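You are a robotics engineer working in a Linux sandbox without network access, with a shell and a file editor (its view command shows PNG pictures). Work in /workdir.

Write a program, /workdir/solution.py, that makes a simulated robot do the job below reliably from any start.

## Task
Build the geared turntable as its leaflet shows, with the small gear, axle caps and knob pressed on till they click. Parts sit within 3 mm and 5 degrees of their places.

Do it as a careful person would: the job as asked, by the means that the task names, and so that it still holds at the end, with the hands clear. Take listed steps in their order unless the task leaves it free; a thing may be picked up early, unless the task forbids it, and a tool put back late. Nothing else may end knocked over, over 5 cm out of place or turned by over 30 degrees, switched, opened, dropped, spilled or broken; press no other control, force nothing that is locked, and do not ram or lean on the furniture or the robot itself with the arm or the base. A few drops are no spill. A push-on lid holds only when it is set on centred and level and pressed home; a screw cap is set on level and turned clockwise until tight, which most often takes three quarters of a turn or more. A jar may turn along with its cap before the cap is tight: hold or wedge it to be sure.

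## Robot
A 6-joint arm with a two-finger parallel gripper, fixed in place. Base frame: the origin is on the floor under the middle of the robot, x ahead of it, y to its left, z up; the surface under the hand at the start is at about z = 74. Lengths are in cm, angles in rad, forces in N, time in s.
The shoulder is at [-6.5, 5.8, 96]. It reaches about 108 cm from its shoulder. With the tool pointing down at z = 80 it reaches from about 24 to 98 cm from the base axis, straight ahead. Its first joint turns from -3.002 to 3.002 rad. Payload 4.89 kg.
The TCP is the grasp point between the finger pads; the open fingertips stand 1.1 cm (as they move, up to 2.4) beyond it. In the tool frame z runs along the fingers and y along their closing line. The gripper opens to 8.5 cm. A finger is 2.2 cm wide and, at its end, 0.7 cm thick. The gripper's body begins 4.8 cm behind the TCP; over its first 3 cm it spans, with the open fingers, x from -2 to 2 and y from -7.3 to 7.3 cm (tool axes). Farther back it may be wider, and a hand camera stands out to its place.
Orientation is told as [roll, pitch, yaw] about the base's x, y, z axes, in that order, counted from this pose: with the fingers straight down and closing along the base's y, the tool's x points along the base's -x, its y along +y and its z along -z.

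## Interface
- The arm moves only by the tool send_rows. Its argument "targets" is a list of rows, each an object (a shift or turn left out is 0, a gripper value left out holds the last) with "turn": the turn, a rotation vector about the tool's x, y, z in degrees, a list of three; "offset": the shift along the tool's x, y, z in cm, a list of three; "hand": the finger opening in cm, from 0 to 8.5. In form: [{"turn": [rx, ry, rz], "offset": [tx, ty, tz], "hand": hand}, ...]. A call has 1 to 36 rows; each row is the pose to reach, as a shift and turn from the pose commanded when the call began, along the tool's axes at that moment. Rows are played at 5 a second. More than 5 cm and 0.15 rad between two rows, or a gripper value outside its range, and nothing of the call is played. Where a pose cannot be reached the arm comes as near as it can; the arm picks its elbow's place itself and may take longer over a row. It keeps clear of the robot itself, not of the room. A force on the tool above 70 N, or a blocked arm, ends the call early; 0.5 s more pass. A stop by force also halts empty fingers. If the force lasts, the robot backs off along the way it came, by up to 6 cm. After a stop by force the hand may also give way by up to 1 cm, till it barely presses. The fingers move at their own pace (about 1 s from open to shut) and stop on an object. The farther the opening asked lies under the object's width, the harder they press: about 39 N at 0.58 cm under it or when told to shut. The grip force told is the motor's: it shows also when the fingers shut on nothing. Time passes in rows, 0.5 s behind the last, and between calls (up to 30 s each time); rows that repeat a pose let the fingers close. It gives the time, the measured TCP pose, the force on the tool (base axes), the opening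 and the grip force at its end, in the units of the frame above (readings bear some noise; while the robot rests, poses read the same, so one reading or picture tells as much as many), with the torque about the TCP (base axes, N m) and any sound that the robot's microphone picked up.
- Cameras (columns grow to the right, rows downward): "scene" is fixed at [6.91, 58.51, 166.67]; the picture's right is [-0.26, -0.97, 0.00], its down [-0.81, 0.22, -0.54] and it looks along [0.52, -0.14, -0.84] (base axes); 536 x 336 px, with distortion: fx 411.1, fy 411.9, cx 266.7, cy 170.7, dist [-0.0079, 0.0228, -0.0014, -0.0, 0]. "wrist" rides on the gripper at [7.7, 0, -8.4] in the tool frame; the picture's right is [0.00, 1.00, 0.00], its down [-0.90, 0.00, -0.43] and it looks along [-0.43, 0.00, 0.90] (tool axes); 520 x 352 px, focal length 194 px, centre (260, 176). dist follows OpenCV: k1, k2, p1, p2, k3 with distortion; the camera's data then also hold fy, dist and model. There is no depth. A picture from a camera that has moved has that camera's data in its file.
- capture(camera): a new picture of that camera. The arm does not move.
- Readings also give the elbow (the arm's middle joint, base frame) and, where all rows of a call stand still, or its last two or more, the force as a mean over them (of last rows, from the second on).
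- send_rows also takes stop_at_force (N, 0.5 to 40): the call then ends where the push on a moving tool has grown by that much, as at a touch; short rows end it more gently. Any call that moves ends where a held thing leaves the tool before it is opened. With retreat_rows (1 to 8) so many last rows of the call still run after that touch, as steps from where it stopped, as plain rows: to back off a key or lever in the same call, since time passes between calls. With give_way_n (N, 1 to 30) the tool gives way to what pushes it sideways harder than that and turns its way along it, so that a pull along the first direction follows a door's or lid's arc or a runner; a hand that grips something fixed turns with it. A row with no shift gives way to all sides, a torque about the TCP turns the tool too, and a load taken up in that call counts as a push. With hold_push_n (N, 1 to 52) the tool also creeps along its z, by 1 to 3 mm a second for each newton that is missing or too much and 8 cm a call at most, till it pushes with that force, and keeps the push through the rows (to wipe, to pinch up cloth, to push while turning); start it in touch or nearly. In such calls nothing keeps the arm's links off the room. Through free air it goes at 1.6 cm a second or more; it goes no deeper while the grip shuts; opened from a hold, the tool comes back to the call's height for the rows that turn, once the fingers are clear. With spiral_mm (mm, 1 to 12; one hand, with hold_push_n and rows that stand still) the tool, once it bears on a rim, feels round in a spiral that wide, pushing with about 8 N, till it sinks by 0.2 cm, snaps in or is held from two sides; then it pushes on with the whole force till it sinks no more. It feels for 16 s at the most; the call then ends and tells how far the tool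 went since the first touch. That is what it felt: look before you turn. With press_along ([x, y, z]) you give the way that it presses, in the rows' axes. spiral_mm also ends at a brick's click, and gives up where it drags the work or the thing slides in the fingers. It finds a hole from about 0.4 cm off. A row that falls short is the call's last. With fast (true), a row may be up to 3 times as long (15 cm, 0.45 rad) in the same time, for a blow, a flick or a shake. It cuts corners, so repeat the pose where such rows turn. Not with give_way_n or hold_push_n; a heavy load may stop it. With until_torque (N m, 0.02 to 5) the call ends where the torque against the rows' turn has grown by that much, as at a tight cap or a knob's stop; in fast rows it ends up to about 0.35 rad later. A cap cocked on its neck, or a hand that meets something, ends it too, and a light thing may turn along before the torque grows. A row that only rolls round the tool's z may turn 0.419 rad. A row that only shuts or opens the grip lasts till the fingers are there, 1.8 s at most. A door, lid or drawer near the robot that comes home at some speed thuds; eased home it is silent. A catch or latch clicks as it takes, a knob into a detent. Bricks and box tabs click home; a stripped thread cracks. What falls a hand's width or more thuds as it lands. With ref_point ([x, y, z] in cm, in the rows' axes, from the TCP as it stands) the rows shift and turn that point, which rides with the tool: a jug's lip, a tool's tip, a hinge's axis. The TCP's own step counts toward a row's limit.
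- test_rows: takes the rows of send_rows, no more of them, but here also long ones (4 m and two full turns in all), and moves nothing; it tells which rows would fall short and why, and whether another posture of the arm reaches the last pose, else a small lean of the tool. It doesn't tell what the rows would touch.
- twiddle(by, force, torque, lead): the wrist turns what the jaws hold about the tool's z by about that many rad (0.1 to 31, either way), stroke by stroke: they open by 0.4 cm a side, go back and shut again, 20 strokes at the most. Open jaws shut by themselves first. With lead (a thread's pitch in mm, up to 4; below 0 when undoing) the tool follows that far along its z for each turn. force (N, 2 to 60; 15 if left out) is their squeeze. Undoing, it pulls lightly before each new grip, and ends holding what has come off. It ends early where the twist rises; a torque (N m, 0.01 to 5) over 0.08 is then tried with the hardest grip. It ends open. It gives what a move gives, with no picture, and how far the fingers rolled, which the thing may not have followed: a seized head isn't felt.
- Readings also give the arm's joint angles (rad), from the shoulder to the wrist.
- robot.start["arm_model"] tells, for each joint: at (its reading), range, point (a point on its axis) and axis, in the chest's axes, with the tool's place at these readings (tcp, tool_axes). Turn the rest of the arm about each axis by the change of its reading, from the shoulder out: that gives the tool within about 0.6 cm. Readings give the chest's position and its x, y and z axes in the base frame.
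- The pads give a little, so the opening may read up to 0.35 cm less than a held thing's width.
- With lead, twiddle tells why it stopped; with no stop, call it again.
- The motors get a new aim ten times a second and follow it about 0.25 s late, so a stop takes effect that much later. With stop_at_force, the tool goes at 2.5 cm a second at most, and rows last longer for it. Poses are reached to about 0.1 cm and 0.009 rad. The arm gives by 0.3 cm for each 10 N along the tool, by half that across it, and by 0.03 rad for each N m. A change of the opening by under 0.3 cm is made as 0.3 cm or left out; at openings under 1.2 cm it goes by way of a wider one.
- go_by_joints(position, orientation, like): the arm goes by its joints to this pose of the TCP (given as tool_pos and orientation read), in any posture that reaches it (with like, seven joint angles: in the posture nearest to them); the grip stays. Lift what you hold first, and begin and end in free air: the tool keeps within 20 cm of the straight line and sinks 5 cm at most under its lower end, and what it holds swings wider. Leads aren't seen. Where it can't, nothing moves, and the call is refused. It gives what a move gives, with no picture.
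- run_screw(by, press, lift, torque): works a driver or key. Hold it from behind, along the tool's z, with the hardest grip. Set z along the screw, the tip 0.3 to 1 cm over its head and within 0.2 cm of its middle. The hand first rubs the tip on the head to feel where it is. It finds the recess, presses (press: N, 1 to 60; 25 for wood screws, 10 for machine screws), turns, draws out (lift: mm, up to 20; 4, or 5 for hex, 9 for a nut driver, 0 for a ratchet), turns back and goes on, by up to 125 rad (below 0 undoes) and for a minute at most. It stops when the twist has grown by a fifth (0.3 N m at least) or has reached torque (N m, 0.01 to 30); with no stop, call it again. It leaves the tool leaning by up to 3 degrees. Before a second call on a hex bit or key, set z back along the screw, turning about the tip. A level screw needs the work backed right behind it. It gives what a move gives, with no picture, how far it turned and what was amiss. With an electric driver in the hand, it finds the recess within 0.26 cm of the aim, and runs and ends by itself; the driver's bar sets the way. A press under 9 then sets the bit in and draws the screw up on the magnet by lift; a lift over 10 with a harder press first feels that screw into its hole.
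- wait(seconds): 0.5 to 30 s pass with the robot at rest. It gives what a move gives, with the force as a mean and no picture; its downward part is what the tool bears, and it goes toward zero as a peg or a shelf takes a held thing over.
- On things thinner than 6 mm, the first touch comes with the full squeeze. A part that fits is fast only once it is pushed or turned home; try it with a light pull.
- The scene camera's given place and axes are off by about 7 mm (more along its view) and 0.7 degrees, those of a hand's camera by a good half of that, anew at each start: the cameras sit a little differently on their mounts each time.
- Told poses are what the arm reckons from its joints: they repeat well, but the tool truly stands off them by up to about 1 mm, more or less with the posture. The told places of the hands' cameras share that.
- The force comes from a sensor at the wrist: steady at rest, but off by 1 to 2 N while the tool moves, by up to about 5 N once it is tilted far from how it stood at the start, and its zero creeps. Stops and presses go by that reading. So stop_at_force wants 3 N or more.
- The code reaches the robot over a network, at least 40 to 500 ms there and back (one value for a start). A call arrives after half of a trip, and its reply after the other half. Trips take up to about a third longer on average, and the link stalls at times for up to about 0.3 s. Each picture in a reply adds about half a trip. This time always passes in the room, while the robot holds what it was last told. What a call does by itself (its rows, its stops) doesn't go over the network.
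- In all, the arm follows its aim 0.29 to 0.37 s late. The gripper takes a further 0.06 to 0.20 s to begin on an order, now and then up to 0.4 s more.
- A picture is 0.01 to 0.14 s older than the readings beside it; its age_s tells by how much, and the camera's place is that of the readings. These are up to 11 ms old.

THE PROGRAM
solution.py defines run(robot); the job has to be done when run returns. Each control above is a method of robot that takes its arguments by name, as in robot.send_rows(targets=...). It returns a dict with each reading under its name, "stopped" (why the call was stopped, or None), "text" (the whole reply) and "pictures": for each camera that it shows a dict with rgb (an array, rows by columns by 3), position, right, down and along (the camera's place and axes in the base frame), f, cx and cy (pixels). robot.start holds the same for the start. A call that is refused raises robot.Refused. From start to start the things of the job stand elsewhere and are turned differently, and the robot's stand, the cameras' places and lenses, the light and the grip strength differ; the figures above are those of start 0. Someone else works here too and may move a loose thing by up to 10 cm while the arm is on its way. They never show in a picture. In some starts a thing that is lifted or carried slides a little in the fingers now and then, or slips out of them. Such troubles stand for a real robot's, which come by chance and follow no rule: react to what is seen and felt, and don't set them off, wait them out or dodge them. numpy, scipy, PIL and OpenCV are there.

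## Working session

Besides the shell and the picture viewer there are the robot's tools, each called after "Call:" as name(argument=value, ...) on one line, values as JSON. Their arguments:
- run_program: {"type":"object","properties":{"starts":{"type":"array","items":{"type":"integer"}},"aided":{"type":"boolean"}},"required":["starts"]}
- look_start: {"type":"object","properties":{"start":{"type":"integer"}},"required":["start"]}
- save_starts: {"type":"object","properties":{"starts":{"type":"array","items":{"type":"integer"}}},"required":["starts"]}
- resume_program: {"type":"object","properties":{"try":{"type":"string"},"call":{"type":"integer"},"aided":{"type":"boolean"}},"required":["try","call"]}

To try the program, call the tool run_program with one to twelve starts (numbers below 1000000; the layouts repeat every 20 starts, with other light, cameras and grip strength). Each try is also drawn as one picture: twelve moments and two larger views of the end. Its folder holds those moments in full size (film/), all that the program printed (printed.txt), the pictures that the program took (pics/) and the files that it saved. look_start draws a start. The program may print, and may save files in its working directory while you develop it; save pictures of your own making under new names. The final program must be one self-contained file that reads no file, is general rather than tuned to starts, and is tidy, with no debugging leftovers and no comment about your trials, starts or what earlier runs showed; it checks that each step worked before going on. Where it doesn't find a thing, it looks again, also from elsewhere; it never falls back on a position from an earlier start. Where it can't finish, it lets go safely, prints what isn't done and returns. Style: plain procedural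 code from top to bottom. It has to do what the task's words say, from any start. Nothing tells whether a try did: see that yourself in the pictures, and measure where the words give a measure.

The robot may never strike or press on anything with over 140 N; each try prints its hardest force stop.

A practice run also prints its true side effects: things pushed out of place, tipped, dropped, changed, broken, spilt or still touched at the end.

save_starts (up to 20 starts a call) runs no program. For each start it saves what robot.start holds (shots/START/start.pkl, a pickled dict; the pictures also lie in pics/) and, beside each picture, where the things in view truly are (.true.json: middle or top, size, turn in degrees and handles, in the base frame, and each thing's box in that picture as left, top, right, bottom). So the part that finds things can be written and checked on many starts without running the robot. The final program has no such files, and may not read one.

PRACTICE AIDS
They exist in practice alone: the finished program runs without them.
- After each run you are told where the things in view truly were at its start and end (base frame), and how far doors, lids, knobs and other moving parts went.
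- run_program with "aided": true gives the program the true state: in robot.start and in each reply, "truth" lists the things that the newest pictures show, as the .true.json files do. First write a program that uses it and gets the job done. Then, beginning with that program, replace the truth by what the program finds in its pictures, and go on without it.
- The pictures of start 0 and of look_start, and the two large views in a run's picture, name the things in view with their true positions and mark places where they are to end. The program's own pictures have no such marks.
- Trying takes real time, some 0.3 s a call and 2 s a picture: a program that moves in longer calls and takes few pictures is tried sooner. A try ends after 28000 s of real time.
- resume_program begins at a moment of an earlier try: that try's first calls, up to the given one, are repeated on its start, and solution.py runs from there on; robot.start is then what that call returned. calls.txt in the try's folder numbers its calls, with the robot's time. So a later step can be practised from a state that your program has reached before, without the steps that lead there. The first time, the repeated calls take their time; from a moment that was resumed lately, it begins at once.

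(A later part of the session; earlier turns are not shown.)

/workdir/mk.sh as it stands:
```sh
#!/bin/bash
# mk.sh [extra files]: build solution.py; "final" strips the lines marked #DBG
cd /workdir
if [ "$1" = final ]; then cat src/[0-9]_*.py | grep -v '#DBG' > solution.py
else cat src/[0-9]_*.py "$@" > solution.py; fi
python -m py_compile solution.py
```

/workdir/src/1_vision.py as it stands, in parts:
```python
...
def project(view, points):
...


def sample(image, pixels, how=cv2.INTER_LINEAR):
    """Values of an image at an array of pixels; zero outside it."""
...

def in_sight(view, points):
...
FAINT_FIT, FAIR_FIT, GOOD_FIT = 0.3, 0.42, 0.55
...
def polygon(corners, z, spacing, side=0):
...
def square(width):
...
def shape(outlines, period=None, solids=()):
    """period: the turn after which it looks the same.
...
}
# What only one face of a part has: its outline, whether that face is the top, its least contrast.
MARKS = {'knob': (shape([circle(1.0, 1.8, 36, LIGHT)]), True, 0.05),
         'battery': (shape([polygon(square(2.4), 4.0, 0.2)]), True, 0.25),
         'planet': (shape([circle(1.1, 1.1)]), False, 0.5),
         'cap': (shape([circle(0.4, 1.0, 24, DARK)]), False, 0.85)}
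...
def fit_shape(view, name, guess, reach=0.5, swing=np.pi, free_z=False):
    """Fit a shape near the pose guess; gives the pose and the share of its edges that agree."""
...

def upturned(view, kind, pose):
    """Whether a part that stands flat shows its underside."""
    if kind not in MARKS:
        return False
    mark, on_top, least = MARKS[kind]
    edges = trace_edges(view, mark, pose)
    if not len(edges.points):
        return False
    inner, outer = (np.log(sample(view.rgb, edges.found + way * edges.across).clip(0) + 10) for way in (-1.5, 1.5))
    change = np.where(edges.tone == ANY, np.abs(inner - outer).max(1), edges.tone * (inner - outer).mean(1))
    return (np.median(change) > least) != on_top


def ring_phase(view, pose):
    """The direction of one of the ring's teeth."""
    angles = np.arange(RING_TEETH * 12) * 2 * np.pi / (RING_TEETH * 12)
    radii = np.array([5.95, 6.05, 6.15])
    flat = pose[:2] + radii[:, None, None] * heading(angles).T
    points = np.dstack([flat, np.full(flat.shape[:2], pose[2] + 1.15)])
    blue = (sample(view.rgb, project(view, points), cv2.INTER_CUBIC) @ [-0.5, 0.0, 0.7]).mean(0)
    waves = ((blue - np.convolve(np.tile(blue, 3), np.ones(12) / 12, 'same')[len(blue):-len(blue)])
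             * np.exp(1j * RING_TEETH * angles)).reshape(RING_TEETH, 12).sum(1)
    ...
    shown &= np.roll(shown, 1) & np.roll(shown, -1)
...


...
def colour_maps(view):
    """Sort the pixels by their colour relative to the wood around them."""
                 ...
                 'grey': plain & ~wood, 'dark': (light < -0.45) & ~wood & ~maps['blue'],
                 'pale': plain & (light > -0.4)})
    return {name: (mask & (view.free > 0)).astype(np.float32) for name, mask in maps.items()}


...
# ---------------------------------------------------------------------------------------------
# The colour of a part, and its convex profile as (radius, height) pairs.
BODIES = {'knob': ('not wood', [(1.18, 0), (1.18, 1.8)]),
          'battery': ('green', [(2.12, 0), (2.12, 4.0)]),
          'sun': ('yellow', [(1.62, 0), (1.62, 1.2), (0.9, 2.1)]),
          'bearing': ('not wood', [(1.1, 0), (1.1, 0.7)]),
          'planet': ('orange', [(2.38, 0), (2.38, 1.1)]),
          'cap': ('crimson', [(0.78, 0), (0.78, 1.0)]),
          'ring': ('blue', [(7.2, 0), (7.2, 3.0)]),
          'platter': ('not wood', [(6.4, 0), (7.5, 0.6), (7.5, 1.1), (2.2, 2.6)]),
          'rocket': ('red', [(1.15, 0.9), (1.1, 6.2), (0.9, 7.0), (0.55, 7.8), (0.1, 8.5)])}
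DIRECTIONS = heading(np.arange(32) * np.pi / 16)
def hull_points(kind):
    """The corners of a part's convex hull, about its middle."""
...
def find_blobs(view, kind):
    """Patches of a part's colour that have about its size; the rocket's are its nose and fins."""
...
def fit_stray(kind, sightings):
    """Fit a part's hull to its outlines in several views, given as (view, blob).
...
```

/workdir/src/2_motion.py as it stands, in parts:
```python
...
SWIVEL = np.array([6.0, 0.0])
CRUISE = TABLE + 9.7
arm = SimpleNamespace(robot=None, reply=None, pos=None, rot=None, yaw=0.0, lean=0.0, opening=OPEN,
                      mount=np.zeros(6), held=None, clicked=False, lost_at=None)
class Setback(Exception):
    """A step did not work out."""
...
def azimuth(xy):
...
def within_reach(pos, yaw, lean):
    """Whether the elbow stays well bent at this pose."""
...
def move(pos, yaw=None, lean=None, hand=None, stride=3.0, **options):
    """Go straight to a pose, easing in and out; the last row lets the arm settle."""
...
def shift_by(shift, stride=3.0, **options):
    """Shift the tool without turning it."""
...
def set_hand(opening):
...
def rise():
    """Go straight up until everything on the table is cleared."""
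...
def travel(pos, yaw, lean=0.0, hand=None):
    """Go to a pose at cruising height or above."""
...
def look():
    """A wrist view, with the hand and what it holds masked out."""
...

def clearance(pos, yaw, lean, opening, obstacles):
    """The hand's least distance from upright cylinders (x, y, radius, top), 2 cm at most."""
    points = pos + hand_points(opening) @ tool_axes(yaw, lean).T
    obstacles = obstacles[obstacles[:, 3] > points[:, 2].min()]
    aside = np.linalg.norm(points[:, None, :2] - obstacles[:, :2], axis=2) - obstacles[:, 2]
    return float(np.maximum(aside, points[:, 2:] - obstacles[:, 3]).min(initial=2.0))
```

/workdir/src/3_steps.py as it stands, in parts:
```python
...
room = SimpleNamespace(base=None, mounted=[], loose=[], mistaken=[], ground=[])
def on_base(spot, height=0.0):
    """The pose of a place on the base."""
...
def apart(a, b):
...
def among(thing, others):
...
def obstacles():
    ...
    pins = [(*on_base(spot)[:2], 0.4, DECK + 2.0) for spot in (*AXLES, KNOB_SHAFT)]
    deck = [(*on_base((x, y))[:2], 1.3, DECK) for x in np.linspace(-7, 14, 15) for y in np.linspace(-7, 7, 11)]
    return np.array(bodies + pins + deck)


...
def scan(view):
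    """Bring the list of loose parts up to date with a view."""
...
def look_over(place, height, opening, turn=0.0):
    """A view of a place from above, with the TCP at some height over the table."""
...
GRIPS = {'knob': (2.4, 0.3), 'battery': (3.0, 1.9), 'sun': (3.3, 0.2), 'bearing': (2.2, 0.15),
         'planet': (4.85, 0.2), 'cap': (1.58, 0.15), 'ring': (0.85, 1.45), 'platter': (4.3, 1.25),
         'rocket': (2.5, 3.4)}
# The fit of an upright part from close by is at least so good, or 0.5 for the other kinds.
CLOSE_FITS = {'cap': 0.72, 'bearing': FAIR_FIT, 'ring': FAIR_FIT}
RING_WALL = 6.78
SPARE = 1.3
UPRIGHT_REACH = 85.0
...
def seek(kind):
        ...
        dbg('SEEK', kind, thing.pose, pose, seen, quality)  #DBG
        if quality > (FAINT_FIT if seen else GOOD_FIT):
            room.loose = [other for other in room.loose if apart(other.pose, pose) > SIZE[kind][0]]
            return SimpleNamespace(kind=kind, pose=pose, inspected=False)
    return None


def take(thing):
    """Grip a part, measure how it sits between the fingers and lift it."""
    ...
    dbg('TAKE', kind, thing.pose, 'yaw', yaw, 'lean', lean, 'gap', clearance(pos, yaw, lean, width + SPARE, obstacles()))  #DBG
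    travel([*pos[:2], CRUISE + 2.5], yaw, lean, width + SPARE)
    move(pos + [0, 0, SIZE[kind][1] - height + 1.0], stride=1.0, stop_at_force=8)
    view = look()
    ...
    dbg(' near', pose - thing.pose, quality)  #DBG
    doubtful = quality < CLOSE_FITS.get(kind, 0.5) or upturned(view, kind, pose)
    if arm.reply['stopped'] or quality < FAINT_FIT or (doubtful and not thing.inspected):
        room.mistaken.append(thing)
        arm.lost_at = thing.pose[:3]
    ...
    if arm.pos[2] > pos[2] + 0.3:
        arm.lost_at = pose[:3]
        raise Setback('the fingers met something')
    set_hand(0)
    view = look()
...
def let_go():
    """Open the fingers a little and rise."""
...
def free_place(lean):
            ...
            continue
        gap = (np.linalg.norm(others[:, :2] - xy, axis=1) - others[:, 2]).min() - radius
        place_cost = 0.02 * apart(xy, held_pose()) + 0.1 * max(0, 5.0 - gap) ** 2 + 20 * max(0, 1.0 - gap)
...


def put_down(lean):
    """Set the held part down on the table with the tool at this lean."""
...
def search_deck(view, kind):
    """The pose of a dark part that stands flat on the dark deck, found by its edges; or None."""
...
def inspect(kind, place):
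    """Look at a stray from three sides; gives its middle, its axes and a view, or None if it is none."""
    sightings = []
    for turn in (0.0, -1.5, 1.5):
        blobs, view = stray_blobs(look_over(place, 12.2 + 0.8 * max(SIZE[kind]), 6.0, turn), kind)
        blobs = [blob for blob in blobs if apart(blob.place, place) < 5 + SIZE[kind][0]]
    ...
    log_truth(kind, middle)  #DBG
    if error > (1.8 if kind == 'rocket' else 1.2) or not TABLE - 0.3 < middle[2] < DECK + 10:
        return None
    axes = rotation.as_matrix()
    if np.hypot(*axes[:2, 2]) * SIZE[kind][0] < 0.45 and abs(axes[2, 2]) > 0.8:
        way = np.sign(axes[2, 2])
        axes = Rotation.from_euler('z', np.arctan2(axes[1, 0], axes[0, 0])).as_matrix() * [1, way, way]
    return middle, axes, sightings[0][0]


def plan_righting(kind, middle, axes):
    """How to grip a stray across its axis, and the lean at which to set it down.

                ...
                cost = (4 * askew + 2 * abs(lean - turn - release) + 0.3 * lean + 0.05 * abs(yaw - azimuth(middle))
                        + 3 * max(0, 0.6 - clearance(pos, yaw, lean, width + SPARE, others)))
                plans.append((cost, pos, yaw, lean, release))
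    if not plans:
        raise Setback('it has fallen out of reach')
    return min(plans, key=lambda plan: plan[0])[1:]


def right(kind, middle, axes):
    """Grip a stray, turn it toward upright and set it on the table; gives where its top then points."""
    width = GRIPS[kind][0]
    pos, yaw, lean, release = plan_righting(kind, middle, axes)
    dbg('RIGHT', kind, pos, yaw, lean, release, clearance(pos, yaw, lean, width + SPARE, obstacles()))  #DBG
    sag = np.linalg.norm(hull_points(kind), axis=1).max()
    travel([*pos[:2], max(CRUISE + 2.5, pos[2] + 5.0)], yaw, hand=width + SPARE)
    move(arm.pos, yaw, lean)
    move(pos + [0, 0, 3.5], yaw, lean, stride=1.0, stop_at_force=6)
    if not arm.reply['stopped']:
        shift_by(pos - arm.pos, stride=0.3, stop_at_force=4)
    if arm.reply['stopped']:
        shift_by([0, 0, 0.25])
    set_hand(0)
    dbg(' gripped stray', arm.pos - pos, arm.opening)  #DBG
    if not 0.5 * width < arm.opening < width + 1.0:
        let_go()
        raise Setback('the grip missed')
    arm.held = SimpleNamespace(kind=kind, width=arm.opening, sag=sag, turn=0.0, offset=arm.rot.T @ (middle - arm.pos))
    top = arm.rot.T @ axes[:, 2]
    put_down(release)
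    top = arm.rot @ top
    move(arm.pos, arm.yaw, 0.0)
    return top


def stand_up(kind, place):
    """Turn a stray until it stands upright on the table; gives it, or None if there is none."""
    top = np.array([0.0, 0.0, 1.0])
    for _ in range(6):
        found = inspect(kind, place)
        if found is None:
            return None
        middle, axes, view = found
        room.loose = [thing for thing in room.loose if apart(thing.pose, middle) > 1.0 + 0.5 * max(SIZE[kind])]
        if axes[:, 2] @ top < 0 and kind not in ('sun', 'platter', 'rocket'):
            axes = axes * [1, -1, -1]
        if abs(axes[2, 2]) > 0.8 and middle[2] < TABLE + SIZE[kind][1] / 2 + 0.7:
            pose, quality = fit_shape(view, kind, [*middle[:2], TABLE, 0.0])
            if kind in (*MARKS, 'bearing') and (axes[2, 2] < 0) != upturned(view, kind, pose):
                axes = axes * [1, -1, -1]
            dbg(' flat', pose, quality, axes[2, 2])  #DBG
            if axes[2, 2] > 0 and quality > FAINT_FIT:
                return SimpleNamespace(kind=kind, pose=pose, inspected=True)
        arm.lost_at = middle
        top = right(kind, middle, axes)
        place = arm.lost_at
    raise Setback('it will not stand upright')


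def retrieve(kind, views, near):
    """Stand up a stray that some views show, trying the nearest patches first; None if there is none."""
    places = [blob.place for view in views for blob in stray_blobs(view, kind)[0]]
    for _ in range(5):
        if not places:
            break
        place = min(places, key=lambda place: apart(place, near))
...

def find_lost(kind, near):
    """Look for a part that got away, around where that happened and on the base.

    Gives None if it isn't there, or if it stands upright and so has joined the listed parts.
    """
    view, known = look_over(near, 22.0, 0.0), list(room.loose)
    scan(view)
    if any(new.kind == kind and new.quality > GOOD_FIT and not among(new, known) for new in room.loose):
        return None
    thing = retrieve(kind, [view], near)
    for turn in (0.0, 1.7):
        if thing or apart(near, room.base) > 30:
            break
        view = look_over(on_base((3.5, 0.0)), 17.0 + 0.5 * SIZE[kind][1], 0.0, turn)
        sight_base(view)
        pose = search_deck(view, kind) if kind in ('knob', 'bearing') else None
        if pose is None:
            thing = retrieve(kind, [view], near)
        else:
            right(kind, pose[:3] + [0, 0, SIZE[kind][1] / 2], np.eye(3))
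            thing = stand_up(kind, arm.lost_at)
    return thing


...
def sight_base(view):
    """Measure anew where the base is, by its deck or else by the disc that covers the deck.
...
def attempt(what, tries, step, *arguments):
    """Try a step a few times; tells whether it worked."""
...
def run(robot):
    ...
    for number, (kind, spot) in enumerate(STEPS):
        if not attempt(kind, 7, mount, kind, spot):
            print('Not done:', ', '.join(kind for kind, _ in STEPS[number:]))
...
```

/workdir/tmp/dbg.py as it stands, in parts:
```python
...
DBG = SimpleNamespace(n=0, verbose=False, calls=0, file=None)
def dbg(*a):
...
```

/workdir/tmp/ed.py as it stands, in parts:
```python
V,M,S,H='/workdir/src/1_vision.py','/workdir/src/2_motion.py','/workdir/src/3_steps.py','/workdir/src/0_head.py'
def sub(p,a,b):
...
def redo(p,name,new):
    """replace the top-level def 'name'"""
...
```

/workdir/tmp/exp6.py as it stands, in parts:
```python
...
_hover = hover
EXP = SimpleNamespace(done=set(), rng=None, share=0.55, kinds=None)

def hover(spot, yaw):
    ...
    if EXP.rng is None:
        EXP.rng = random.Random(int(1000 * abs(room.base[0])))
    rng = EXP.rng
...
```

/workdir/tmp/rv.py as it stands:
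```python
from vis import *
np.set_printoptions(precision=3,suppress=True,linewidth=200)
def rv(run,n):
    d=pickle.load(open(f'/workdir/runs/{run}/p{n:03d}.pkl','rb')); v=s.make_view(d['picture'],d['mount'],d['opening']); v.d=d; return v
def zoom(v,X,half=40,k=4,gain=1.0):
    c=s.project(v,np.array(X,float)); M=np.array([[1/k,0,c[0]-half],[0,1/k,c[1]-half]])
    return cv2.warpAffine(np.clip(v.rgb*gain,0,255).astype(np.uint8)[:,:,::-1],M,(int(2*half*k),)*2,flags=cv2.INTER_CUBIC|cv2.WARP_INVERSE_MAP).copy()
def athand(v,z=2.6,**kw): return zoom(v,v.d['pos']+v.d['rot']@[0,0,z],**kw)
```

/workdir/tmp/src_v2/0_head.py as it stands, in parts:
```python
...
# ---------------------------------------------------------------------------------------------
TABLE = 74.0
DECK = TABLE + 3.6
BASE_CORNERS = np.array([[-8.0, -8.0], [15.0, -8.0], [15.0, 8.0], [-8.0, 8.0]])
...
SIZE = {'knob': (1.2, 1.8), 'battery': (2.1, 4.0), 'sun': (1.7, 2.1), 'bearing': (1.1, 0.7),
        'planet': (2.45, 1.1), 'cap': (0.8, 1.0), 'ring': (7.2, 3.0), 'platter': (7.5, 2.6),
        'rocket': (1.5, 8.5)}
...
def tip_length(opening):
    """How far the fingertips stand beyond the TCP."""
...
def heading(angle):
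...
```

```bash
cd /workdir/tmp; cat > e3.py <<'E'
from ed import *
sub(V,"""         'battery': (shape([polygon(square(2.4), 4.0, 0.2)]), True, 0.25),
""","")
sub(V,"""def upturned(view, kind, pose):
    \"\"\"Whether a part that stands flat shows its underside.\"\"\"
    if kind not in MARKS:
""",'''def battery_top(views, middle, axis):
    """Above zero if the battery's black end lies along an axis, below zero if it lies against it."""
    vote = 0.0
    for view in views:
        green = cv2.blur(colour_maps(view)['green'], (3, 3))
        for way in (1, -1):
            end = middle + way * axis * SIZE['battery'][1] / 2
            facing = way * axis @ (view.origin - end) / np.linalg.norm(view.origin - end)
            if facing > 0.15 and in_sight(view, end)[0]:
                vote += way * facing * (1 - 2 * sample(green, project(view, end[None]))[0])
    return vote


def upturned(view, kind, pose):
    """Whether a part that stands flat shows its underside."""
    if kind == 'battery':
        return battery_top([view], pose[:3] + UP * SIZE[kind][1] / 2, UP) < 0
    if kind not in MARKS:
''')
sub(V,"""def ring_phase(view, pose):""",'''def plainly_upright(view, kind, pose, quality):
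    return quality > CLEAR_FITS[kind] and not upturned(view, kind, pose)


def ring_phase(view, pose):''')
sub(V,"""# What only one face""","""# Seen from near by, an upright part fits its shape at least so well.
CLEAR_FITS = {'knob': 0.6, 'battery': 0.55, 'sun': 0.61, 'bearing': FAIR_FIT, 'planet': 0.55, 'cap': 0.74,
              'ring': 0.5, 'platter': 0.7, 'rocket': 0.65}
# What only one face""")
sub(H,"TABLE = 74.0\n","UP = np.array([0.0, 0.0, 1.0])\nTABLE = 74.0\n")
sub(V,"""'platter': ('not wood', [(6.4, 0), (7.5, 0.6), (7.5, 1.1), (2.2, 2.6)]),""","""'platter': ('pale', [(2.2, 1.15), (2.2, 2.6)]),""")
sub(V,"# The colour of a part, and its convex profile as (radius, height) pairs.","# The colour that tells a part, and the convex profile of what has it, as (radius, height) pairs.")
sub(V,"'pale': plain & (light > -0.4)})","'pale': plain & (light > -0.5)})")
sub(S,"""# The fit of an upright part from close by is at least so good, or 0.5 for the other kinds.
CLOSE_FITS = {'cap': 0.72, 'bearing': FAIR_FIT, 'ring': FAIR_FIT}
""","")
sub(S,"""    deck = [(*on_base((x, y))[:2], 1.3, DECK) for x in np.linspace(-7, 14, 15) for y in np.linspace(-7, 7, 11)]
""","""    deck = [(*on_base((x, y))[:2], 1.1, DECK) for x in np.linspace(-7, 14, 22) for y in np.linspace(-7, 7, 15)]
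""")
sub(M,"""    obstacles = obstacles[obstacles[:, 3] > points[:, 2].min()]
""","""    span = np.linalg.norm(points[:, :2] - pos[:2], axis=1).max() + 2.0
    obstacles = obstacles[(obstacles[:, 3] > points[:, 2].min()) & (gaps_to(pos, obstacles) < span)]
""")
sub(M,"""def clearance(pos,""",'''def gaps_to(point, obstacles):
    """The level distances from a point to upright cylinders (x, y, radius, top)."""
    return np.linalg.norm(obstacles[:, :2] - point[:2], axis=1) - obstacles[:, 2]


def clearance(pos,''')
sub(M,"least distance from upright cylinders (x, y, radius, top), 2 cm","least distance from upright cylinders, 2 cm")
sub(S,"gap = (np.linalg.norm(others[:, :2] - xy, axis=1) - others[:, 2]).min() - radius","gap = gaps_to(xy, others).min() - radius")
sub(S,"""        if quality > (FAINT_FIT if seen else GOOD_FIT):
            room.loose = [other for other in room.loose if apart(other.pose, pose) > SIZE[kind][0]]
            return SimpleNamespace(kind=kind, pose=pose, inspected=False)
""","""        if quality > FAINT_FIT:
            room.loose = [other for other in room.loose if apart(other.pose, pose) > SIZE[kind][0]]
            thing = SimpleNamespace(kind=kind, pose=pose, inspected=False)
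            if plainly_upright(view, kind, pose, quality):
                return thing
            stray = stand_up(kind, pose[:3])
            if stray or seen:
                return stray or thing
            room.mistaken.append(thing)
""")
sub(S,"""    doubtful = quality < CLOSE_FITS.get(kind, 0.5) or upturned(view, kind, pose)
    if arm.reply['stopped'] or quality < FAINT_FIT or (doubtful and not thing.inspected):
""","""    fits = quality > FAINT_FIT if thing.inspected else plainly_upright(view, kind, pose, quality)
    if arm.reply['stopped'] or not fits:
""")
sub(S,"""    travel([*pos[:2], CRUISE + 2.5], yaw, lean, width + SPARE)
""","""    middle = thing.pose[:3] + UP * SIZE[kind][1] / 2
    if clearance(pos, yaw, lean, width + SPARE, obstacles()) < 0:
        drag_out(kind, middle, SIZE[kind][1] / 2)
        raise Setback('it was hemmed in')
    travel([*pos[:2], CRUISE + 2.5], yaw, lean, width + SPARE)
""")
sub(S,"""        arm.lost_at = pose[:3]
        raise Setback('the fingers met something')
""","""        drag_out(kind, middle, SIZE[kind][1] / 2)
        raise Setback('the fingers met something')
""")
sub(S,"""def take(thing):""",'''def drag_out(kind, middle, half_height):
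    """Draw a part that is hemmed in toward the open, with the shut fingertips on its top."""
    others, radius = obstacles(), SIZE[kind][0]
    in_the_way = others[others[:, 3] > middle[2] - half_height + 0.5]
    best = (np.inf,)
    for way in DIRECTIONS.T[::2]:
        tight = sum(max(0, radius + 1.5 - gaps_to(middle[:2] + step * way, in_the_way).min(initial=99)) ** 2
                    for step in (0.7, 1.5, 3.0))
        for offset in (RING_WALL,) if kind == 'ring' else (0.0, 0.4, 0.8, 1.2):
            pos = np.array([*(middle[:2] + offset * way), middle[2] + half_height + tip_length(0)])
            for turn in (0.0, 0.4, -0.4, 0.8, -0.8, 1.2, -1.2, 1.6):
                yaw, cost = azimuth(middle) + turn, tight + 0.5 * offset + 0.1 * abs(turn)
                if cost < best[0] and within_reach(pos + 5 * UP, yaw, 0.0):
                    cost += 10 * max(0, 0.3 - clearance(pos - 0.3 * UP, yaw, 0.0, 0.0, others))
                    best = min(best, (cost, pos, yaw, way), key=lambda plan: plan[0])
    arm.lost_at = middle
    if len(best) == 1:
        raise Setback('it is out of reach')
    _, pos, yaw, way = best
    dbg('DRAG', kind, middle, pos, yaw, way, best[0], clearance(pos - 0.3 * UP, yaw, 0.0, 0.0, others))  #DBG
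    travel([*pos[:2], max(CRUISE + 2.5, pos[2] + 3.0)], yaw, hand=0.0)
    move(pos + 1.5 * UP, stride=1.0, stop_at_force=6)
    shift_by(-(1.7 + half_height) * UP, stride=0.15, stop_at_force=3.5)
    dbg(' touched', arm.pos - pos, arm.reply['stopped'])  #DBG
    if arm.reply['stopped']:
        shift_by(-0.15 * UP)
        shift_by([*(3.0 * way), 0], stride=0.4, stop_at_force=15)
        arm.lost_at = middle + [*(2.0 * way), 0]
    rise()


def take(thing):''')
sub(S,"""    if error > (1.8 if kind == 'rocket' else 1.2) or not TABLE - 0.3 < middle[2] < DECK + 10:
        return None
    axes = rotation.as_matrix()
""","""    axes = rotation.as_matrix()
    lowest = middle[2] + (hull_points(kind) @ axes[2]).min()
    if error > (1.2 if BODIES[kind][0] == 'not wood' else 1.7) or not TABLE - 0.7 < lowest < DECK + 8:
        return None
""")
sub(S,"    return middle, axes, sightings[0][0]\n","    return middle, axes, [view for view, _ in sightings]\n")
sub(S,"gives its middle, its axes and a view, or None","gives its middle, its axes and the views, or None")
sub(S,"""                plans.append((cost, pos, yaw, lean, release))
    if not plans:
        raise Setback('it has fallen out of reach')
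    return min(plans, key=lambda plan: plan[0])[1:]
""","""                plans.append((cost, pos, yaw, lean, release))
    if not plans:
        raise Setback('it has fallen out of reach')
    return min(plans, key=lambda plan: plan[0])[1:]
""")
sub(S,"+ 3 * max(0, 0.6 - clearance(pos, yaw, lean, width + SPARE, others)))","+ 5 * max(0, 0.6 - clearance(pos, yaw, lean, width + SPARE, others)))")
redo(S,'right','''
def right(kind, middle, axes):
    """Grip a stray, turn it toward upright and set it on the table; gives where its top then points.

    One that is hemmed in is only drawn toward the open.
    """
    width, half_height = GRIPS[kind][0], (hull_points(kind) @ axes[2]).max()
    pos, yaw, lean, release = plan_righting(kind, middle, axes)
    gap = clearance(pos, yaw, lean, width + SPARE, obstacles())
    dbg('RIGHT', kind, pos, yaw, lean, release, gap)  #DBG
    arm.lost_at = middle
    if gap > -0.1:
        travel([*pos[:2], max(CRUISE + 2.5, pos[2] + half_height + 3.5)], yaw, hand=width + SPARE)
        move(arm.pos, yaw, lean)
        move(pos + (half_height + 2.0) * UP, yaw, lean, stride=1.0, stop_at_force=6)
        if not arm.reply['stopped']:
            shift_by(pos - arm.pos, stride=0.3, stop_at_force=4)
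    if gap <= -0.1 or arm.pos[2] > pos[2] + half_height:
        drag_out(kind, middle, half_height)
        return axes[:, 2]
    if arm.reply['stopped']:
        shift_by(0.2 * UP)
    set_hand(0)
    dbg(' gripped stray', arm.pos - pos, arm.opening)  #DBG
    if not 0.5 * width < arm.opening < width + 1.0:
        let_go()
        raise Setback('the grip missed')
    arm.held = SimpleNamespace(kind=kind, width=arm.opening, sag=np.hypot(SIZE[kind][0], SIZE[kind][1] / 2),
                               turn=0.0, offset=arm.rot.T @ (middle - arm.pos))
    top = arm.rot.T @ axes[:, 2]
    put_down(release)
    top = arm.rot @ top
    move(arm.pos, arm.yaw, 0.0)
    return top
''')
redo(S,'stand_up','''
def stand_up(kind, place):
    """Turn a stray until it stands upright on the table; gives it, or None if there is none.

    Where its two ends look alike, one is taken for the top until its face shows otherwise.
    """
    top = UP
    for _ in range(8):
        found = inspect(kind, place)
        if found is None:
            return None
        middle, axes, views = found
        room.loose = [thing for thing in room.loose if apart(thing.pose, middle) > 1.0 + 0.5 * max(SIZE[kind])]
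        flat = abs(axes[2, 2]) > 0.8 and middle[2] < TABLE + SIZE[kind][1] / 2 + 0.7
        pose, quality = fit_shape(views[0], kind, [*middle[:2], TABLE, 0.0])
        if kind in ('sun', 'rocket'):
            top = axes[:, 2]
        elif kind == 'battery':
            top = 0.1 * top + axes[:, 2] * battery_top(views, middle, axes[:, 2])
        elif flat or kind in ('ring', 'platter'):
            top = -UP if upturned(views[0], kind, pose) else UP
        if axes[:, 2] @ top < 0:
            axes = axes * [1, -1, -1]
        dbg(' flat', flat, pose, quality, axes[:, 2])  #DBG
        if flat and axes[2, 2] > 0 and quality > FAINT_FIT:
            return SimpleNamespace(kind=kind, pose=pose, inspected=True)
        top = right(kind, middle, axes)
        place = arm.lost_at
    raise Setback('it will not stand upright')
''')
redo(S,'find_lost','''
def find_lost(kind, near):
    """Look for a part that got away, around where that happened and on the base.

    Gives None if it isn't there, or if it stands upright and so has joined the listed parts.
    """
    view, known = look_over(near, 22.0, 0.0), list(room.loose)
    scan(view)
    if any(new.kind == kind and new.quality > CLEAR_FITS[kind] and not among(new, known) for new in room.loose):
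        return None
    views = [view]
    for turn in (0.0, 1.7) if apart(near, room.base) < 30 else ():
        views.append(look_over(on_base((3.5, 0.0)), 17.0 + 0.5 * SIZE[kind][1], 0.0, turn))
        sight_base(views[-1])
        pose = search_deck(views[-1], kind) if kind in ('knob', 'bearing') else None
        if pose is not None:
            right(kind, pose[:3] + UP * SIZE[kind][1] / 2, np.eye(3))
            if arm.lost_at[2] > DECK:
                raise Setback('it was hemmed in')
            return stand_up(kind, arm.lost_at)
    return retrieve(kind, views, near)
''')
sub(S,"attempt(kind, 7, mount","attempt(kind, 14, mount")
E
python e3.py; sed -i 's/share=0.55/share=0.5/; s/int(1000 \* abs(room.base\[0\]))/int(1000 * abs(room.base[0])) + 1/' exp6.py; cd ..; ./mk.sh tmp/dbg.py tmp/exp6.py; cd tmp; python - <<'E'
from rv import *
import re
# platter hub as a blob, and battery ends, on saved pictures
L=open('/workdir/runs/018_start16/log.txt').read().split('\n')
for i,l in enumerate(L):
    if l.startswith('STRAY platter'):
        ns=[int(re.search(r'picture (\d+)',x).group(1)) for x in L[:i] if x.startswith('   picture')][-3:]
        X=np.array(re.search(r'\[(.*?)\]',l).group(1).split(),float); S=[]
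        for n in ns:
            v=rv('018_start16',n); b=s.find_blobs(v,'platter'); print(n,[x.place.round(1).tolist() for x in b])
            if b: S.append((v,min(b,key=lambda x:s.apart(x.place,X))))
        m,r,e=s.fit_stray('platter',S); print(X,m,r.as_matrix()[:,2],e)
for run in ('018_start14','018_start15','018_start17','018_start19'):
    L=open(f'/workdir/runs/{run}/log.txt').read().split('\n')
    for i,l in enumerate(L):
        if l.startswith('STRAY battery'):
            ns=[int(re.search(r'picture (\d+)',x).group(1)) for x in L[:i] if x.startswith('   picture')][-3:]
            X,A=[np.array(g.split(),float) for g in re.findall(r'\[(.*?)\]',l)]
            print(run,A,round(s.battery_top([rv(run,n) for n in ns],X,A),2))
E
```

```text
136 [[56.3, 41.2, 75.5], [88.2, 55.3, 75.5], [78.0, 69.4, 75.5]]
137 [[77.3, 67.0, 75.5], [56.0, 38.5, 75.5], [54.0, 21.0, 75.5], [88.2, 54.1, 75.5]]
138 [[59.1, 28.5, 75.5], [53.5, 23.4, 75.5], [53.8, 41.8, 75.5]]
[55.47  40.68  80.774] [55.608 40.767 81.432] [-0.313 -0.196  0.929] 0.4981256977601219
139 [[26.5, 40.2, 75.5], [42.0, 35.3, 75.5], [55.8, 31.6, 75.5], [54.9, 41.7, 75.5]]
140 [[26.4, 40.4, 75.5], [42.0, 36.1, 75.5]]
141 [[26.7, 40.3, 75.5]]
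[26.556 40.404 74.274] [26.414 40.227 74.699] [0.256 0.249 0.934] 0.378001873585952
142 [[26.6, 40.0, 75.5], [42.2, 35.4, 75.5], [55.4, 31.4, 75.5], [54.5, 41.3, 75.5]]
143 [[26.5, 40.2, 75.5], [42.1, 36.0, 75.5], [53.8, 34.0, 75.5]]
144 [[26.8, 40.1, 75.5]]
[26.666 40.131 75.183] [26.528 39.947 74.727] [0.255 0.258 0.932] 0.38329233580430017
018_start14 [-0.79  -0.605 -0.098] 0.0
018_start14 [-0.5   -0.862 -0.082] 0.0
018_start14 [-0.043  0.005  0.999] -2.83
018_start14 [-0.025 -0.007  1.   ] -2.84
018_start14 [ 0.046 -0.004 -0.999] 2.85
018_start14 [-0.053  0.     0.999] -2.85
018_start15 [0.997 0.046 0.067] 0.0
018_start15 [ 0.031  0.006 -0.999] 2.82
018_start15 [ 0.054 -0.001 -0.999] 2.84
018_start15 [ 0.061 -0.006 -0.998] 2.84
018_start17 [-0.062  0.991 -0.117] 0.0
018_start17 [ 0.916  0.398 -0.044] 0.18
018_start17 [-0.835 -0.543 -0.086] 0.28
018_start17 [ 0.015 -0.053 -0.998] 2.87
018_start17 [-0.574  0.815 -0.084] 0.0
018_start17 [ 0.587 -0.804  0.095] 0.0
018_start17 [ 0.572 -0.812  0.114] 0.0
018_start19 [-0.082  0.015  0.997] 2.87
```

```bash
cd /workdir/tmp; cat > e4.py <<'E'
from ed import *
redo(S,'look_over','''
def look_over(place, height, opening, turn=0.0, beyond=2.0):
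    """A view of a place, with the TCP at some height over the table and a little beyond the place."""
    yaw = azimuth(place) + turn
    xy = place[:2] + beyond * heading(yaw)
    xy = SWIVEL + np.clip(apart(xy, SWIVEL), 33.0, UPRIGHT_REACH) * heading(azimuth(xy))
    travel([*xy, TABLE + height], yaw, hand=opening)
    return look()
''')
sub(S,"look_over(place, 12.2 + 0.8 * max(SIZE[kind]), 6.0, turn)","look_over(place, 12.2 + 0.8 * max(SIZE[kind]), 6.0, turn, -2.5)")
E
python e4.py; cd ..; ./mk.sh tmp/dbg.py tmp/exp6.py; cd tmp; python - <<'E'
from rv import *
import re
L=open('/workdir/runs/018_start16/log.txt').read().split('\n')
for prof in ([(2.2,1.15),(2.2,2.6)],[(2.2,1.8),(2.2,2.6)],[(2.2,2.2),(2.2,2.6)],[(2.2,2.5),(2.2,2.6)]):
  s.BODIES['platter']=('pale',prof)
  for i,l in enumerate(L):
    if l.startswith('STRAY platter'):
        ns=[int(re.search(r'picture (\d+)',x).group(1)) for x in L[:i] if x.startswith('   picture')][-3:]
        X=np.array(re.search(r'\[(.*?)\]',l).group(1).split(),float); S=[]
        for n in ns:
            v=rv('018_start16',n); b=s.find_blobs(v,'platter')
            if b: S.append((v,min(b,key=lambda x:s.apart(x.place,X))))
        m,r,e=s.fit_stray('platter',S); print(prof[0],m,r.as_matrix()[:,2],round(e,2))
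E
```

```text
(2.2, 1.15) [55.608 40.767 81.432] [-0.313 -0.196  0.929] 0.5
(2.2, 1.15) [26.414 40.227 74.699] [0.256 0.249 0.934] 0.38
(2.2, 1.15) [26.528 39.947 74.727] [0.255 0.258 0.932] 0.38
(2.2, 1.8) [55.544 40.792 82.864] [-0.119 -0.128 -0.985] 0.7
(2.2, 1.8) [26.468 40.171 76.089] [ 0.094  0.208 -0.974] 0.44
(2.2, 1.8) [26.748 40.268 74.336] [-0.092 -0.199  0.976] 0.45
(2.2, 2.2) [55.445 40.646 81.013] [-0.042 -0.009  0.999] 0.87
(2.2, 2.2) [26.563 40.342 76.389] [-0.005  0.016 -1.   ] 0.49
(2.2, 2.2) [26.661 40.127 74.181] [ 0.009 -0.04   0.999] 0.52
(2.2, 2.5) [55.482 40.669 81.072] [-0.089 -0.034  0.995] 1.08
(2.2, 2.5) [26.565 40.402 74.142] [-0.004 -0.038  0.999] 0.53
(2.2, 2.5) [26.697 40.009 76.64 ] [-0.014  0.052 -0.999] 0.55
```

```bash
cd /workdir/tmp; python - <<'E'
from rv import *
import re
L=open('/workdir/runs/018_start16/log.txt').read().split('\n')
for prof in ([(2.6,1.15),(2.2,2.6)],[(2.5,1.15),(2.2,2.6)]):
  s.BODIES['platter']=('pale',prof)
  for i,l in enumerate(L):
    if l.startswith('STRAY platter'):
        ns=[int(re.search(r'picture (\d+)',x).group(1)) for x in L[:i] if x.startswith('   picture')][-3:]
        X=np.array(re.search(r'\[(.*?)\]',l).group(1).split(),float); S=[]
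        for n in ns:
            v=rv('018_start16',n); b=s.find_blobs(v,'platter')
            if b: S.append((v,min(b,key=lambda x:s.apart(x.place,X))))
        m,r,e=s.fit_stray('platter',S); print(prof[0],m,r.as_matrix()[:,2],round(e,2), [(t['centre'],t['tilt']) for t in v.d['truth'] if t['name']=='platter'])
E
```

```text
(2.6, 1.15) [55.449 40.674 81.91 ] [ 0.004 -0.003  1.   ] 0.19 [([55.4, 40.7, 81.9], 0)]
(2.6, 1.15) [26.562 40.365 75.35 ] [-0.03   0.013  0.999] 0.18 [([26.5, 40.4, 75.3], 0)]
(2.6, 1.15) [26.673 40.101 75.342] [-0.048 -0.01   0.999] 0.21 [([26.6, 40.2, 75.3], 0)]
(2.5, 1.15) [55.444 40.656 81.721] [-0.014  0.029  0.999] 0.23 [([55.4, 40.7, 81.9], 0)]
(2.5, 1.15) [26.568 40.36  75.183] [-0.04   0.043  0.998] 0.25 [([26.5, 40.4, 75.3], 0)]
(2.5, 1.15) [26.683 40.09  75.166] [-0.06   0.051  0.997] 0.22 [([26.6, 40.2, 75.3], 0)]
```

```bash
cd /workdir/tmp; python - <<'E'
from ed import *
sub(V,"[(2.2, 1.15), (2.2, 2.6)]","[(2.6, 1.15), (2.2, 2.6)]")
E
cd ..; ./mk.sh tmp/dbg.py tmp/exp6.py
```

```text
(no output)
```

Call:
run_program(starts=[14,15,17,18,19,4], aided=true)

```text
start 14: the program ran to its end; ended at 1416 s after 676 calls; force stops 0; side effects: none; picture: runs/019_start14/film.png
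truly, at the start (base frame, cm): turntable base middle [52.7, 28.3, 76.8], turned -42.0 degrees; battery middle [66.5, 47.7, 76.0], turned 55.0 degrees; axle bearing middle [40.0, 62.2, 74.3], turned -74.0 degrees; planet gear middle [46.6, 69.4, 74.5], turned 164.0 degrees; axle bearing middle [19.4, 32.8, 74.3], turned -176.0 degrees; planet gear middle [53.6, 59.2, 74.5], turned 67.0 degrees; axle bearing middle [20.0, 61.8, 74.3], turned 140.0 degrees; planet gear middle [43.3, 50.8, 74.5], turned -121.0 degrees; ring gear middle [77.3, 8.1, 75.5], turned -138.0 degrees; platter middle [72.3, 36.6, 75.3], turned -54.0 degrees; model rocket middle [63.0, 54.6, 78.2], turned -175.0 degrees; axle cap middle [20.2, 38.8, 74.5], turned 83.0 degrees; axle cap middle [55.4, 45.4, 74.5], turned 4.0 degrees; axle cap middle [50.6, 47.8, 74.5], turned -115.0 degrees; small gear middle [34.1, 36.1, 75.0], turned 66.0 degrees; speed knob middle [86.5, 31.9, 74.9], turned -22.0 degrees
truly, at the end (base frame, cm): turntable base middle [52.7, 28.2, 76.8], turned -41.0 degrees; battery middle [61.2, 25.2, 78.0], turned 49.0 degrees; ring gear middle [50.1, 30.5, 79.1], turned -113.0 degrees; platter middle [50.2, 30.5, 81.3], turned -46.0 degrees; model rocket middle [50.1, 30.6, 85.4], turned -90.0 degrees; speed knob middle [55.8, 19.3, 78.7], turned -23.0 degrees
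battery: it slipped out of the fingers
bearing: it slipped out of the fingers
planet: it slipped out of the fingers
planet: it slipped out of the fingers
planet: it slid between the fingers
cap: it slipped out of the fingers
platter: it slipped out of the fingers
rocket: it slipped out of the fingers
The turntable is built.

start 15: the program ran to its end; ended at 1481 s after 818 calls; force stops 0; side effects: none; picture: runs/019_start15/film.png
truly, at the start (base frame, cm): turntable base middle [54.3, 39.3, 76.8], turned -43.0 degrees; battery middle [62.3, 23.0, 76.0], turned 96.0 degrees; axle bearing middle [52.4, 23.2, 74.3], turned 42.0 degrees; planet gear middle [36.4, 64.7, 74.5], turned -74.0 degrees; axle bearing middle [69.0, 49.9, 74.3], turned -123.0 degrees; planet gear middle [35.1, 32.7, 74.5], turned 167.0 degrees; axle bearing middle [43.8, 51.3, 74.3], turned -57.0 degrees; planet gear middle [34.2, 53.9, 74.5], turned -135.0 degrees; ring gear middle [80.2, 19.9, 75.5], turned -43.0 degrees; platter middle [77.5, 40.9, 75.3], turned 46.0 degrees; model rocket middle [58.1, 62.4, 78.2], turned 15.0 degrees; axle cap middle [20.9, 65.9, 74.5], turned -26.0 degrees; axle cap middle [47.7, 67.8, 74.5], turned 148.0 degrees; axle cap middle [36.9, 76.0, 74.5], turned -72.0 degrees; small gear middle [63.6, 53.1, 75.0], turned -157.0 degrees; speed knob middle [97.0, 17.5, 74.9], turned -43.0 degrees
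truly, at the end (base frame, cm): turntable base middle [54.3, 39.3, 76.8], turned -43.0 degrees; battery middle [62.7, 36.0, 78.0], turned 137.0 degrees; axle bearing middle [53.5, 48.7, 77.9], turned 60.0 degrees; planet gear middle [36.4, 64.7, 74.5], turned -74.0 degrees; axle bearing middle [52.6, 45.3, 78.1], turned -97.0 degrees; planet gear middle [35.1, 32.7, 74.5], turned 167.0 degrees; axle bearing middle [54.5, 39.1, 78.0], turned 152.0 degrees; planet gear middle [34.2, 53.9, 74.5], turned -135.0 degrees; ring gear middle [80.2, 19.9, 75.5], turned -43.0 degrees; platter middle [77.5, 40.9, 75.3], turned 46.0 degrees; model rocket middle [58.1, 62.4, 78.2], turned 15.0 degrees; axle cap middle [47.7, 67.8, 74.5], turned 148.0 degrees; axle cap middle [36.9, 76.0, 74.5], turned -72.0 degrees; small gear middle [51.7, 41.7, 78.7], turned 90.0 degrees; speed knob middle [57.2, 30.2, 78.7], turned -64.0 degrees; turntable leaflet middle [88.0, 64.8, 87.3], turned -47.0 degrees
knob: it slipped out of the fingers
sun: it slipped out of the fingers
bearing: it slipped out of the fingers
bearing: it is out of reach
bearing: it does not stand where it was seen
bearing: it is out of reach
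bearing: it is out of reach
bearing: it is out of reach
bearing: it is out of reach
bearing: it is out of reach
bearing: it does not stand where it was seen
bearing: it is out of reach
bearing: it does not stand where it was seen
bearing: it is out of reach
bearing: it is out of reach
bearing: it does not stand where it was seen
bearing: it is out of reach
Not done: bearing, planet, planet, planet, cap, cap, cap, ring, platter, rocket

start 17: the program ran to its end; ended at 1207 s after 663 calls; force stops 0; side effects: none; picture: runs/019_start17/film.png
truly, at the start (base frame, cm): turntable base middle [30.0, -50.2, 76.8], turned -21.0 degrees; battery middle [37.5, -70.3, 76.0], turned 69.0 degrees; axle bearing middle [81.4, -39.3, 74.3], turned -19.0 degrees; planet gear middle [77.5, -50.8, 74.5], turned -41.0 degrees; axle bearing middle [48.2, -39.6, 74.3], turned -173.0 degrees; planet gear middle [58.8, -44.6, 74.5], turned -48.0 degrees; axle bearing middle [63.0, -67.4, 74.3], turned -91.0 degrees; planet gear middle [57.9, -55.2, 74.5], turned -4.0 degrees; ring gear middle [12.9, -71.2, 75.5], turned -24.0 degrees; platter middle [51.0, -74.3, 75.3], turned -131.0 degrees; model rocket middle [74.1, -40.5, 78.2], turned -148.0 degrees; axle cap middle [54.4, -37.5, 74.5], turned -175.0 degrees; axle cap middle [54.5, -49.1, 74.5], turned -161.0 degrees; small gear middle [66.8, -28.2, 75.0], turned -94.0 degrees; speed knob middle [43.3, -41.2, 74.9], turned 31.0 degrees
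truly, at the end (base frame, cm): turntable base middle [30.0, -50.2, 76.8], turned -22.0 degrees; battery middle [39.0, -50.1, 78.0], turned -22.0 degrees; ring gear middle [26.8, -49.0, 79.1], turned -18.0 degrees; platter middle [26.9, -49.0, 81.3], turned -146.0 degrees; model rocket middle [26.8, -49.0, 85.4], turned 176.0 degrees; speed knob middle [36.0, -57.5, 78.7], turned 3.0 degrees
battery: it slipped out of the fingers
sun: it slipped out of the fingers
bearing: it slipped out of the fingers
bearing: it slipped out of the fingers
planet: it slipped out of the fingers
cap: it slipped out of the fingers
cap: it slipped out of the fingers
ring: it slipped out of the fingers
ring: it slipped out of the fingers
platter: it does not stand where it was seen
The turntable is built.

start 18: the program ran to its end; ended at 1935 s after 981 calls; force stops 0; side effects: none; picture: runs/019_start18/film.png
truly, at the start (base frame, cm): turntable base middle [56.4, 9.3, 76.8], turned -82.0 degrees; battery middle [72.6, 37.5, 76.0], turned 97.0 degrees; axle bearing middle [39.3, 29.6, 74.3], turned -102.0 degrees; planet gear middle [73.1, 22.1, 74.5], turned -47.0 degrees; axle bearing middle [65.5, 40.0, 74.3], turned 65.0 degrees; planet gear middle [48.0, 65.3, 74.5], turned 155.0 degrees; axle bearing middle [68.6, 58.7, 74.3], turned 70.0 degrees; planet gear middle [39.8, 56.8, 74.5], turned 137.0 degrees; ring gear middle [82.7, -2.0, 75.5], turned -4.0 degrees; platter middle [87.9, 27.6, 75.3], turned 33.0 degrees; model rocket middle [50.8, 55.3, 78.2], turned 164.0 degrees; axle cap middle [31.0, 36.6, 74.5], turned -141.0 degrees; axle cap middle [35.6, 37.4, 74.5], turned 105.0 degrees; axle cap middle [57.9, 60.7, 74.5], turned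 143.0 degrees; small gear middle [25.0, 42.6, 75.0], turned -84.0 degrees; speed knob middle [65.9, 22.5, 74.9], turned 47.0 degrees
truly, at the end (base frame, cm): turntable base middle [56.3, 9.2, 76.8], turned -81.0 degrees; battery middle [60.9, 1.5, 78.0], turned 99.0 degrees; ring gear middle [55.7, 12.7, 79.1], turned 4.0 degrees; platter middle [55.8, 12.7, 81.3], turned 29.0 degrees; model rocket middle [55.9, 12.7, 85.4], turned 66.0 degrees; speed knob middle [53.0, 0.3, 78.7], turned 28.0 degrees
battery: it does not stand where it was seen
battery: it slipped out of the fingers
sun: it slipped out of the fingers
bearing: it slipped out of the fingers
bearing: it slipped out of the fingers
bearing: it slipped out of the fingers
bearing: it slipped out of the fingers
planet: it slipped out of the fingers
planet: it slipped out of the fingers
cap: it slipped out of the fingers
cap: it slipped out of the fingers
cap: the grip missed
cap: the grip missed
cap: the grip missed
cap: the grip missed
cap: the grip missed
cap: the grip missed
cap: the grip missed
cap: the grip missed
cap: the grip missed
cap: the grip missed
ring: it slipped out of the fingers
rocket: it slipped out of the fingers
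The turntable is built.

start 19: the program ran to its end; ended at 2480 s after 1130 calls; force stops 1, the hardest at 78 N; side effects: none; picture: runs/019_start19/film.png
truly, at the start (base frame, cm): turntable base middle [56.5, 23.8, 76.8], turned 52.0 degrees; battery middle [75.2, 21.7, 76.0], turned 12.0 degrees; axle bearing middle [32.4, 60.1, 74.3], turned 159.0 degrees; planet gear middle [42.1, 54.0, 74.5], turned 34.0 degrees; axle bearing middle [55.8, 42.9, 74.3], turned -104.0 degrees; planet gear middle [65.4, 47.9, 74.5], turned 131.0 degrees; axle bearing middle [45.0, 41.8, 74.3], turned -176.0 degrees; planet gear middle [63.0, 57.2, 74.5], turned 87.0 degrees; ring gear middle [95.7, 27.6, 75.5], turned 89.0 degrees; platter middle [81.1, 42.3, 75.3], turned -52.0 degrees; model rocket middle [39.4, 35.1, 78.2], turned -61.0 degrees; axle cap middle [52.5, 73.6, 74.5], turned -121.0 degrees; axle cap middle [40.2, 47.4, 74.5], turned -87.0 degrees; axle cap middle [34.8, 72.6, 74.5], turned -134.0 degrees; small gear middle [23.2, 35.4, 75.0], turned -106.0 degrees; speed knob middle [44.9, 29.7, 74.9], turned 30.0 degrees
truly, at the end (base frame, cm): turntable base middle [56.6, 23.7, 76.8], turned 51.0 degrees; battery middle [59.0, 32.3, 78.0], turned 51.0 degrees; ring gear middle [54.4, 21.1, 79.1], turned 47.0 degrees; platter middle [54.4, 21.1, 81.3], turned -55.0 degrees; model rocket middle [54.4, 21.1, 85.4], turned -85.0 degrees; speed knob middle [65.4, 27.3, 78.7], turned 171.0 degrees
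knob: it slipped out of the fingers
knob: it does not stand where it was seen
knob: it does not stand where it was seen
knob: it does not stand where it was seen
knob: it does not stand where it was seen
knob: it does not stand where it was seen
knob: it does not stand where it was seen
knob: it does not stand where it was seen
knob: it does not stand where it was seen
knob: it does not stand where it was seen
knob: it does not stand where it was seen
sun: it slipped out of the fingers
bearing: it slipped out of the fingers
planet: it slipped out of the fingers
planet: it slipped out of the fingers
cap: it slipped out of the fingers
platter: it slipped out of the fingers
The turntable is built.

start 4: the program ran to its end; ended at 2512 s after 1072 calls; force stops 0; side effects: none; picture: runs/019_start4/film.png
truly, at the start (base frame, cm): turntable base middle [60.0, 27.1, 76.8], turned -91.0 degrees; battery middle [74.6, 0.6, 76.0], turned -51.0 degrees; axle bearing middle [51.4, 11.6, 74.3], turned 91.0 degrees; planet gear middle [68.8, 59.4, 74.5], turned -78.0 degrees; axle bearing middle [86.6, 43.9, 74.3], turned -31.0 degrees; planet gear middle [75.4, 37.3, 74.5], turned -159.0 degrees; axle bearing middle [61.1, 44.8, 74.3], turned 87.0 degrees; planet gear middle [57.8, 50.5, 74.5], turned 95.0 degrees; ring gear middle [50.9, -15.0, 75.5], turned -149.0 degrees; platter middle [78.8, 18.4, 75.3], turned -103.0 degrees; model rocket middle [44.4, 52.6, 78.2], turned -52.0 degrees; axle cap middle [80.9, 60.4, 74.5], turned -32.0 degrees; axle cap middle [64.5, 51.7, 74.5], turned 20.0 degrees; axle cap middle [37.9, 56.4, 74.5], turned 68.0 degrees; small gear middle [69.7, 47.3, 75.0], turned -67.0 degrees; speed knob middle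 [64.6, 10.3, 74.9], turned 44.0 degrees
truly, at the end (base frame, cm): turntable base middle [60.0, 27.2, 76.8], turned -91.0 degrees; battery middle [63.3, 18.9, 78.0], turned 179.0 degrees; ring gear middle [60.0, 30.7, 79.1], turned -87.0 degrees; platter middle [60.0, 30.8, 81.3], turned -88.0 degrees; model rocket middle [60.0, 30.8, 85.4], turned -76.0 degrees; speed knob middle [55.3, 18.9, 78.7], turned 54.0 degrees; turntable leaflet middle [102.9, 36.2, 87.3], turned -99.0 degrees
battery: it slipped out of the fingers
sun: it slipped out of the fingers
sun: it will not stand upright
bearing: it slipped out of the fingers
bearing: it slipped out of the fingers
cap: it slipped out of the fingers
cap: it slipped out of the fingers
cap: it does not stand where it was seen
cap: the grip missed
cap: the grip missed
ring: it slipped out of the fingers
The turntable is built.
```

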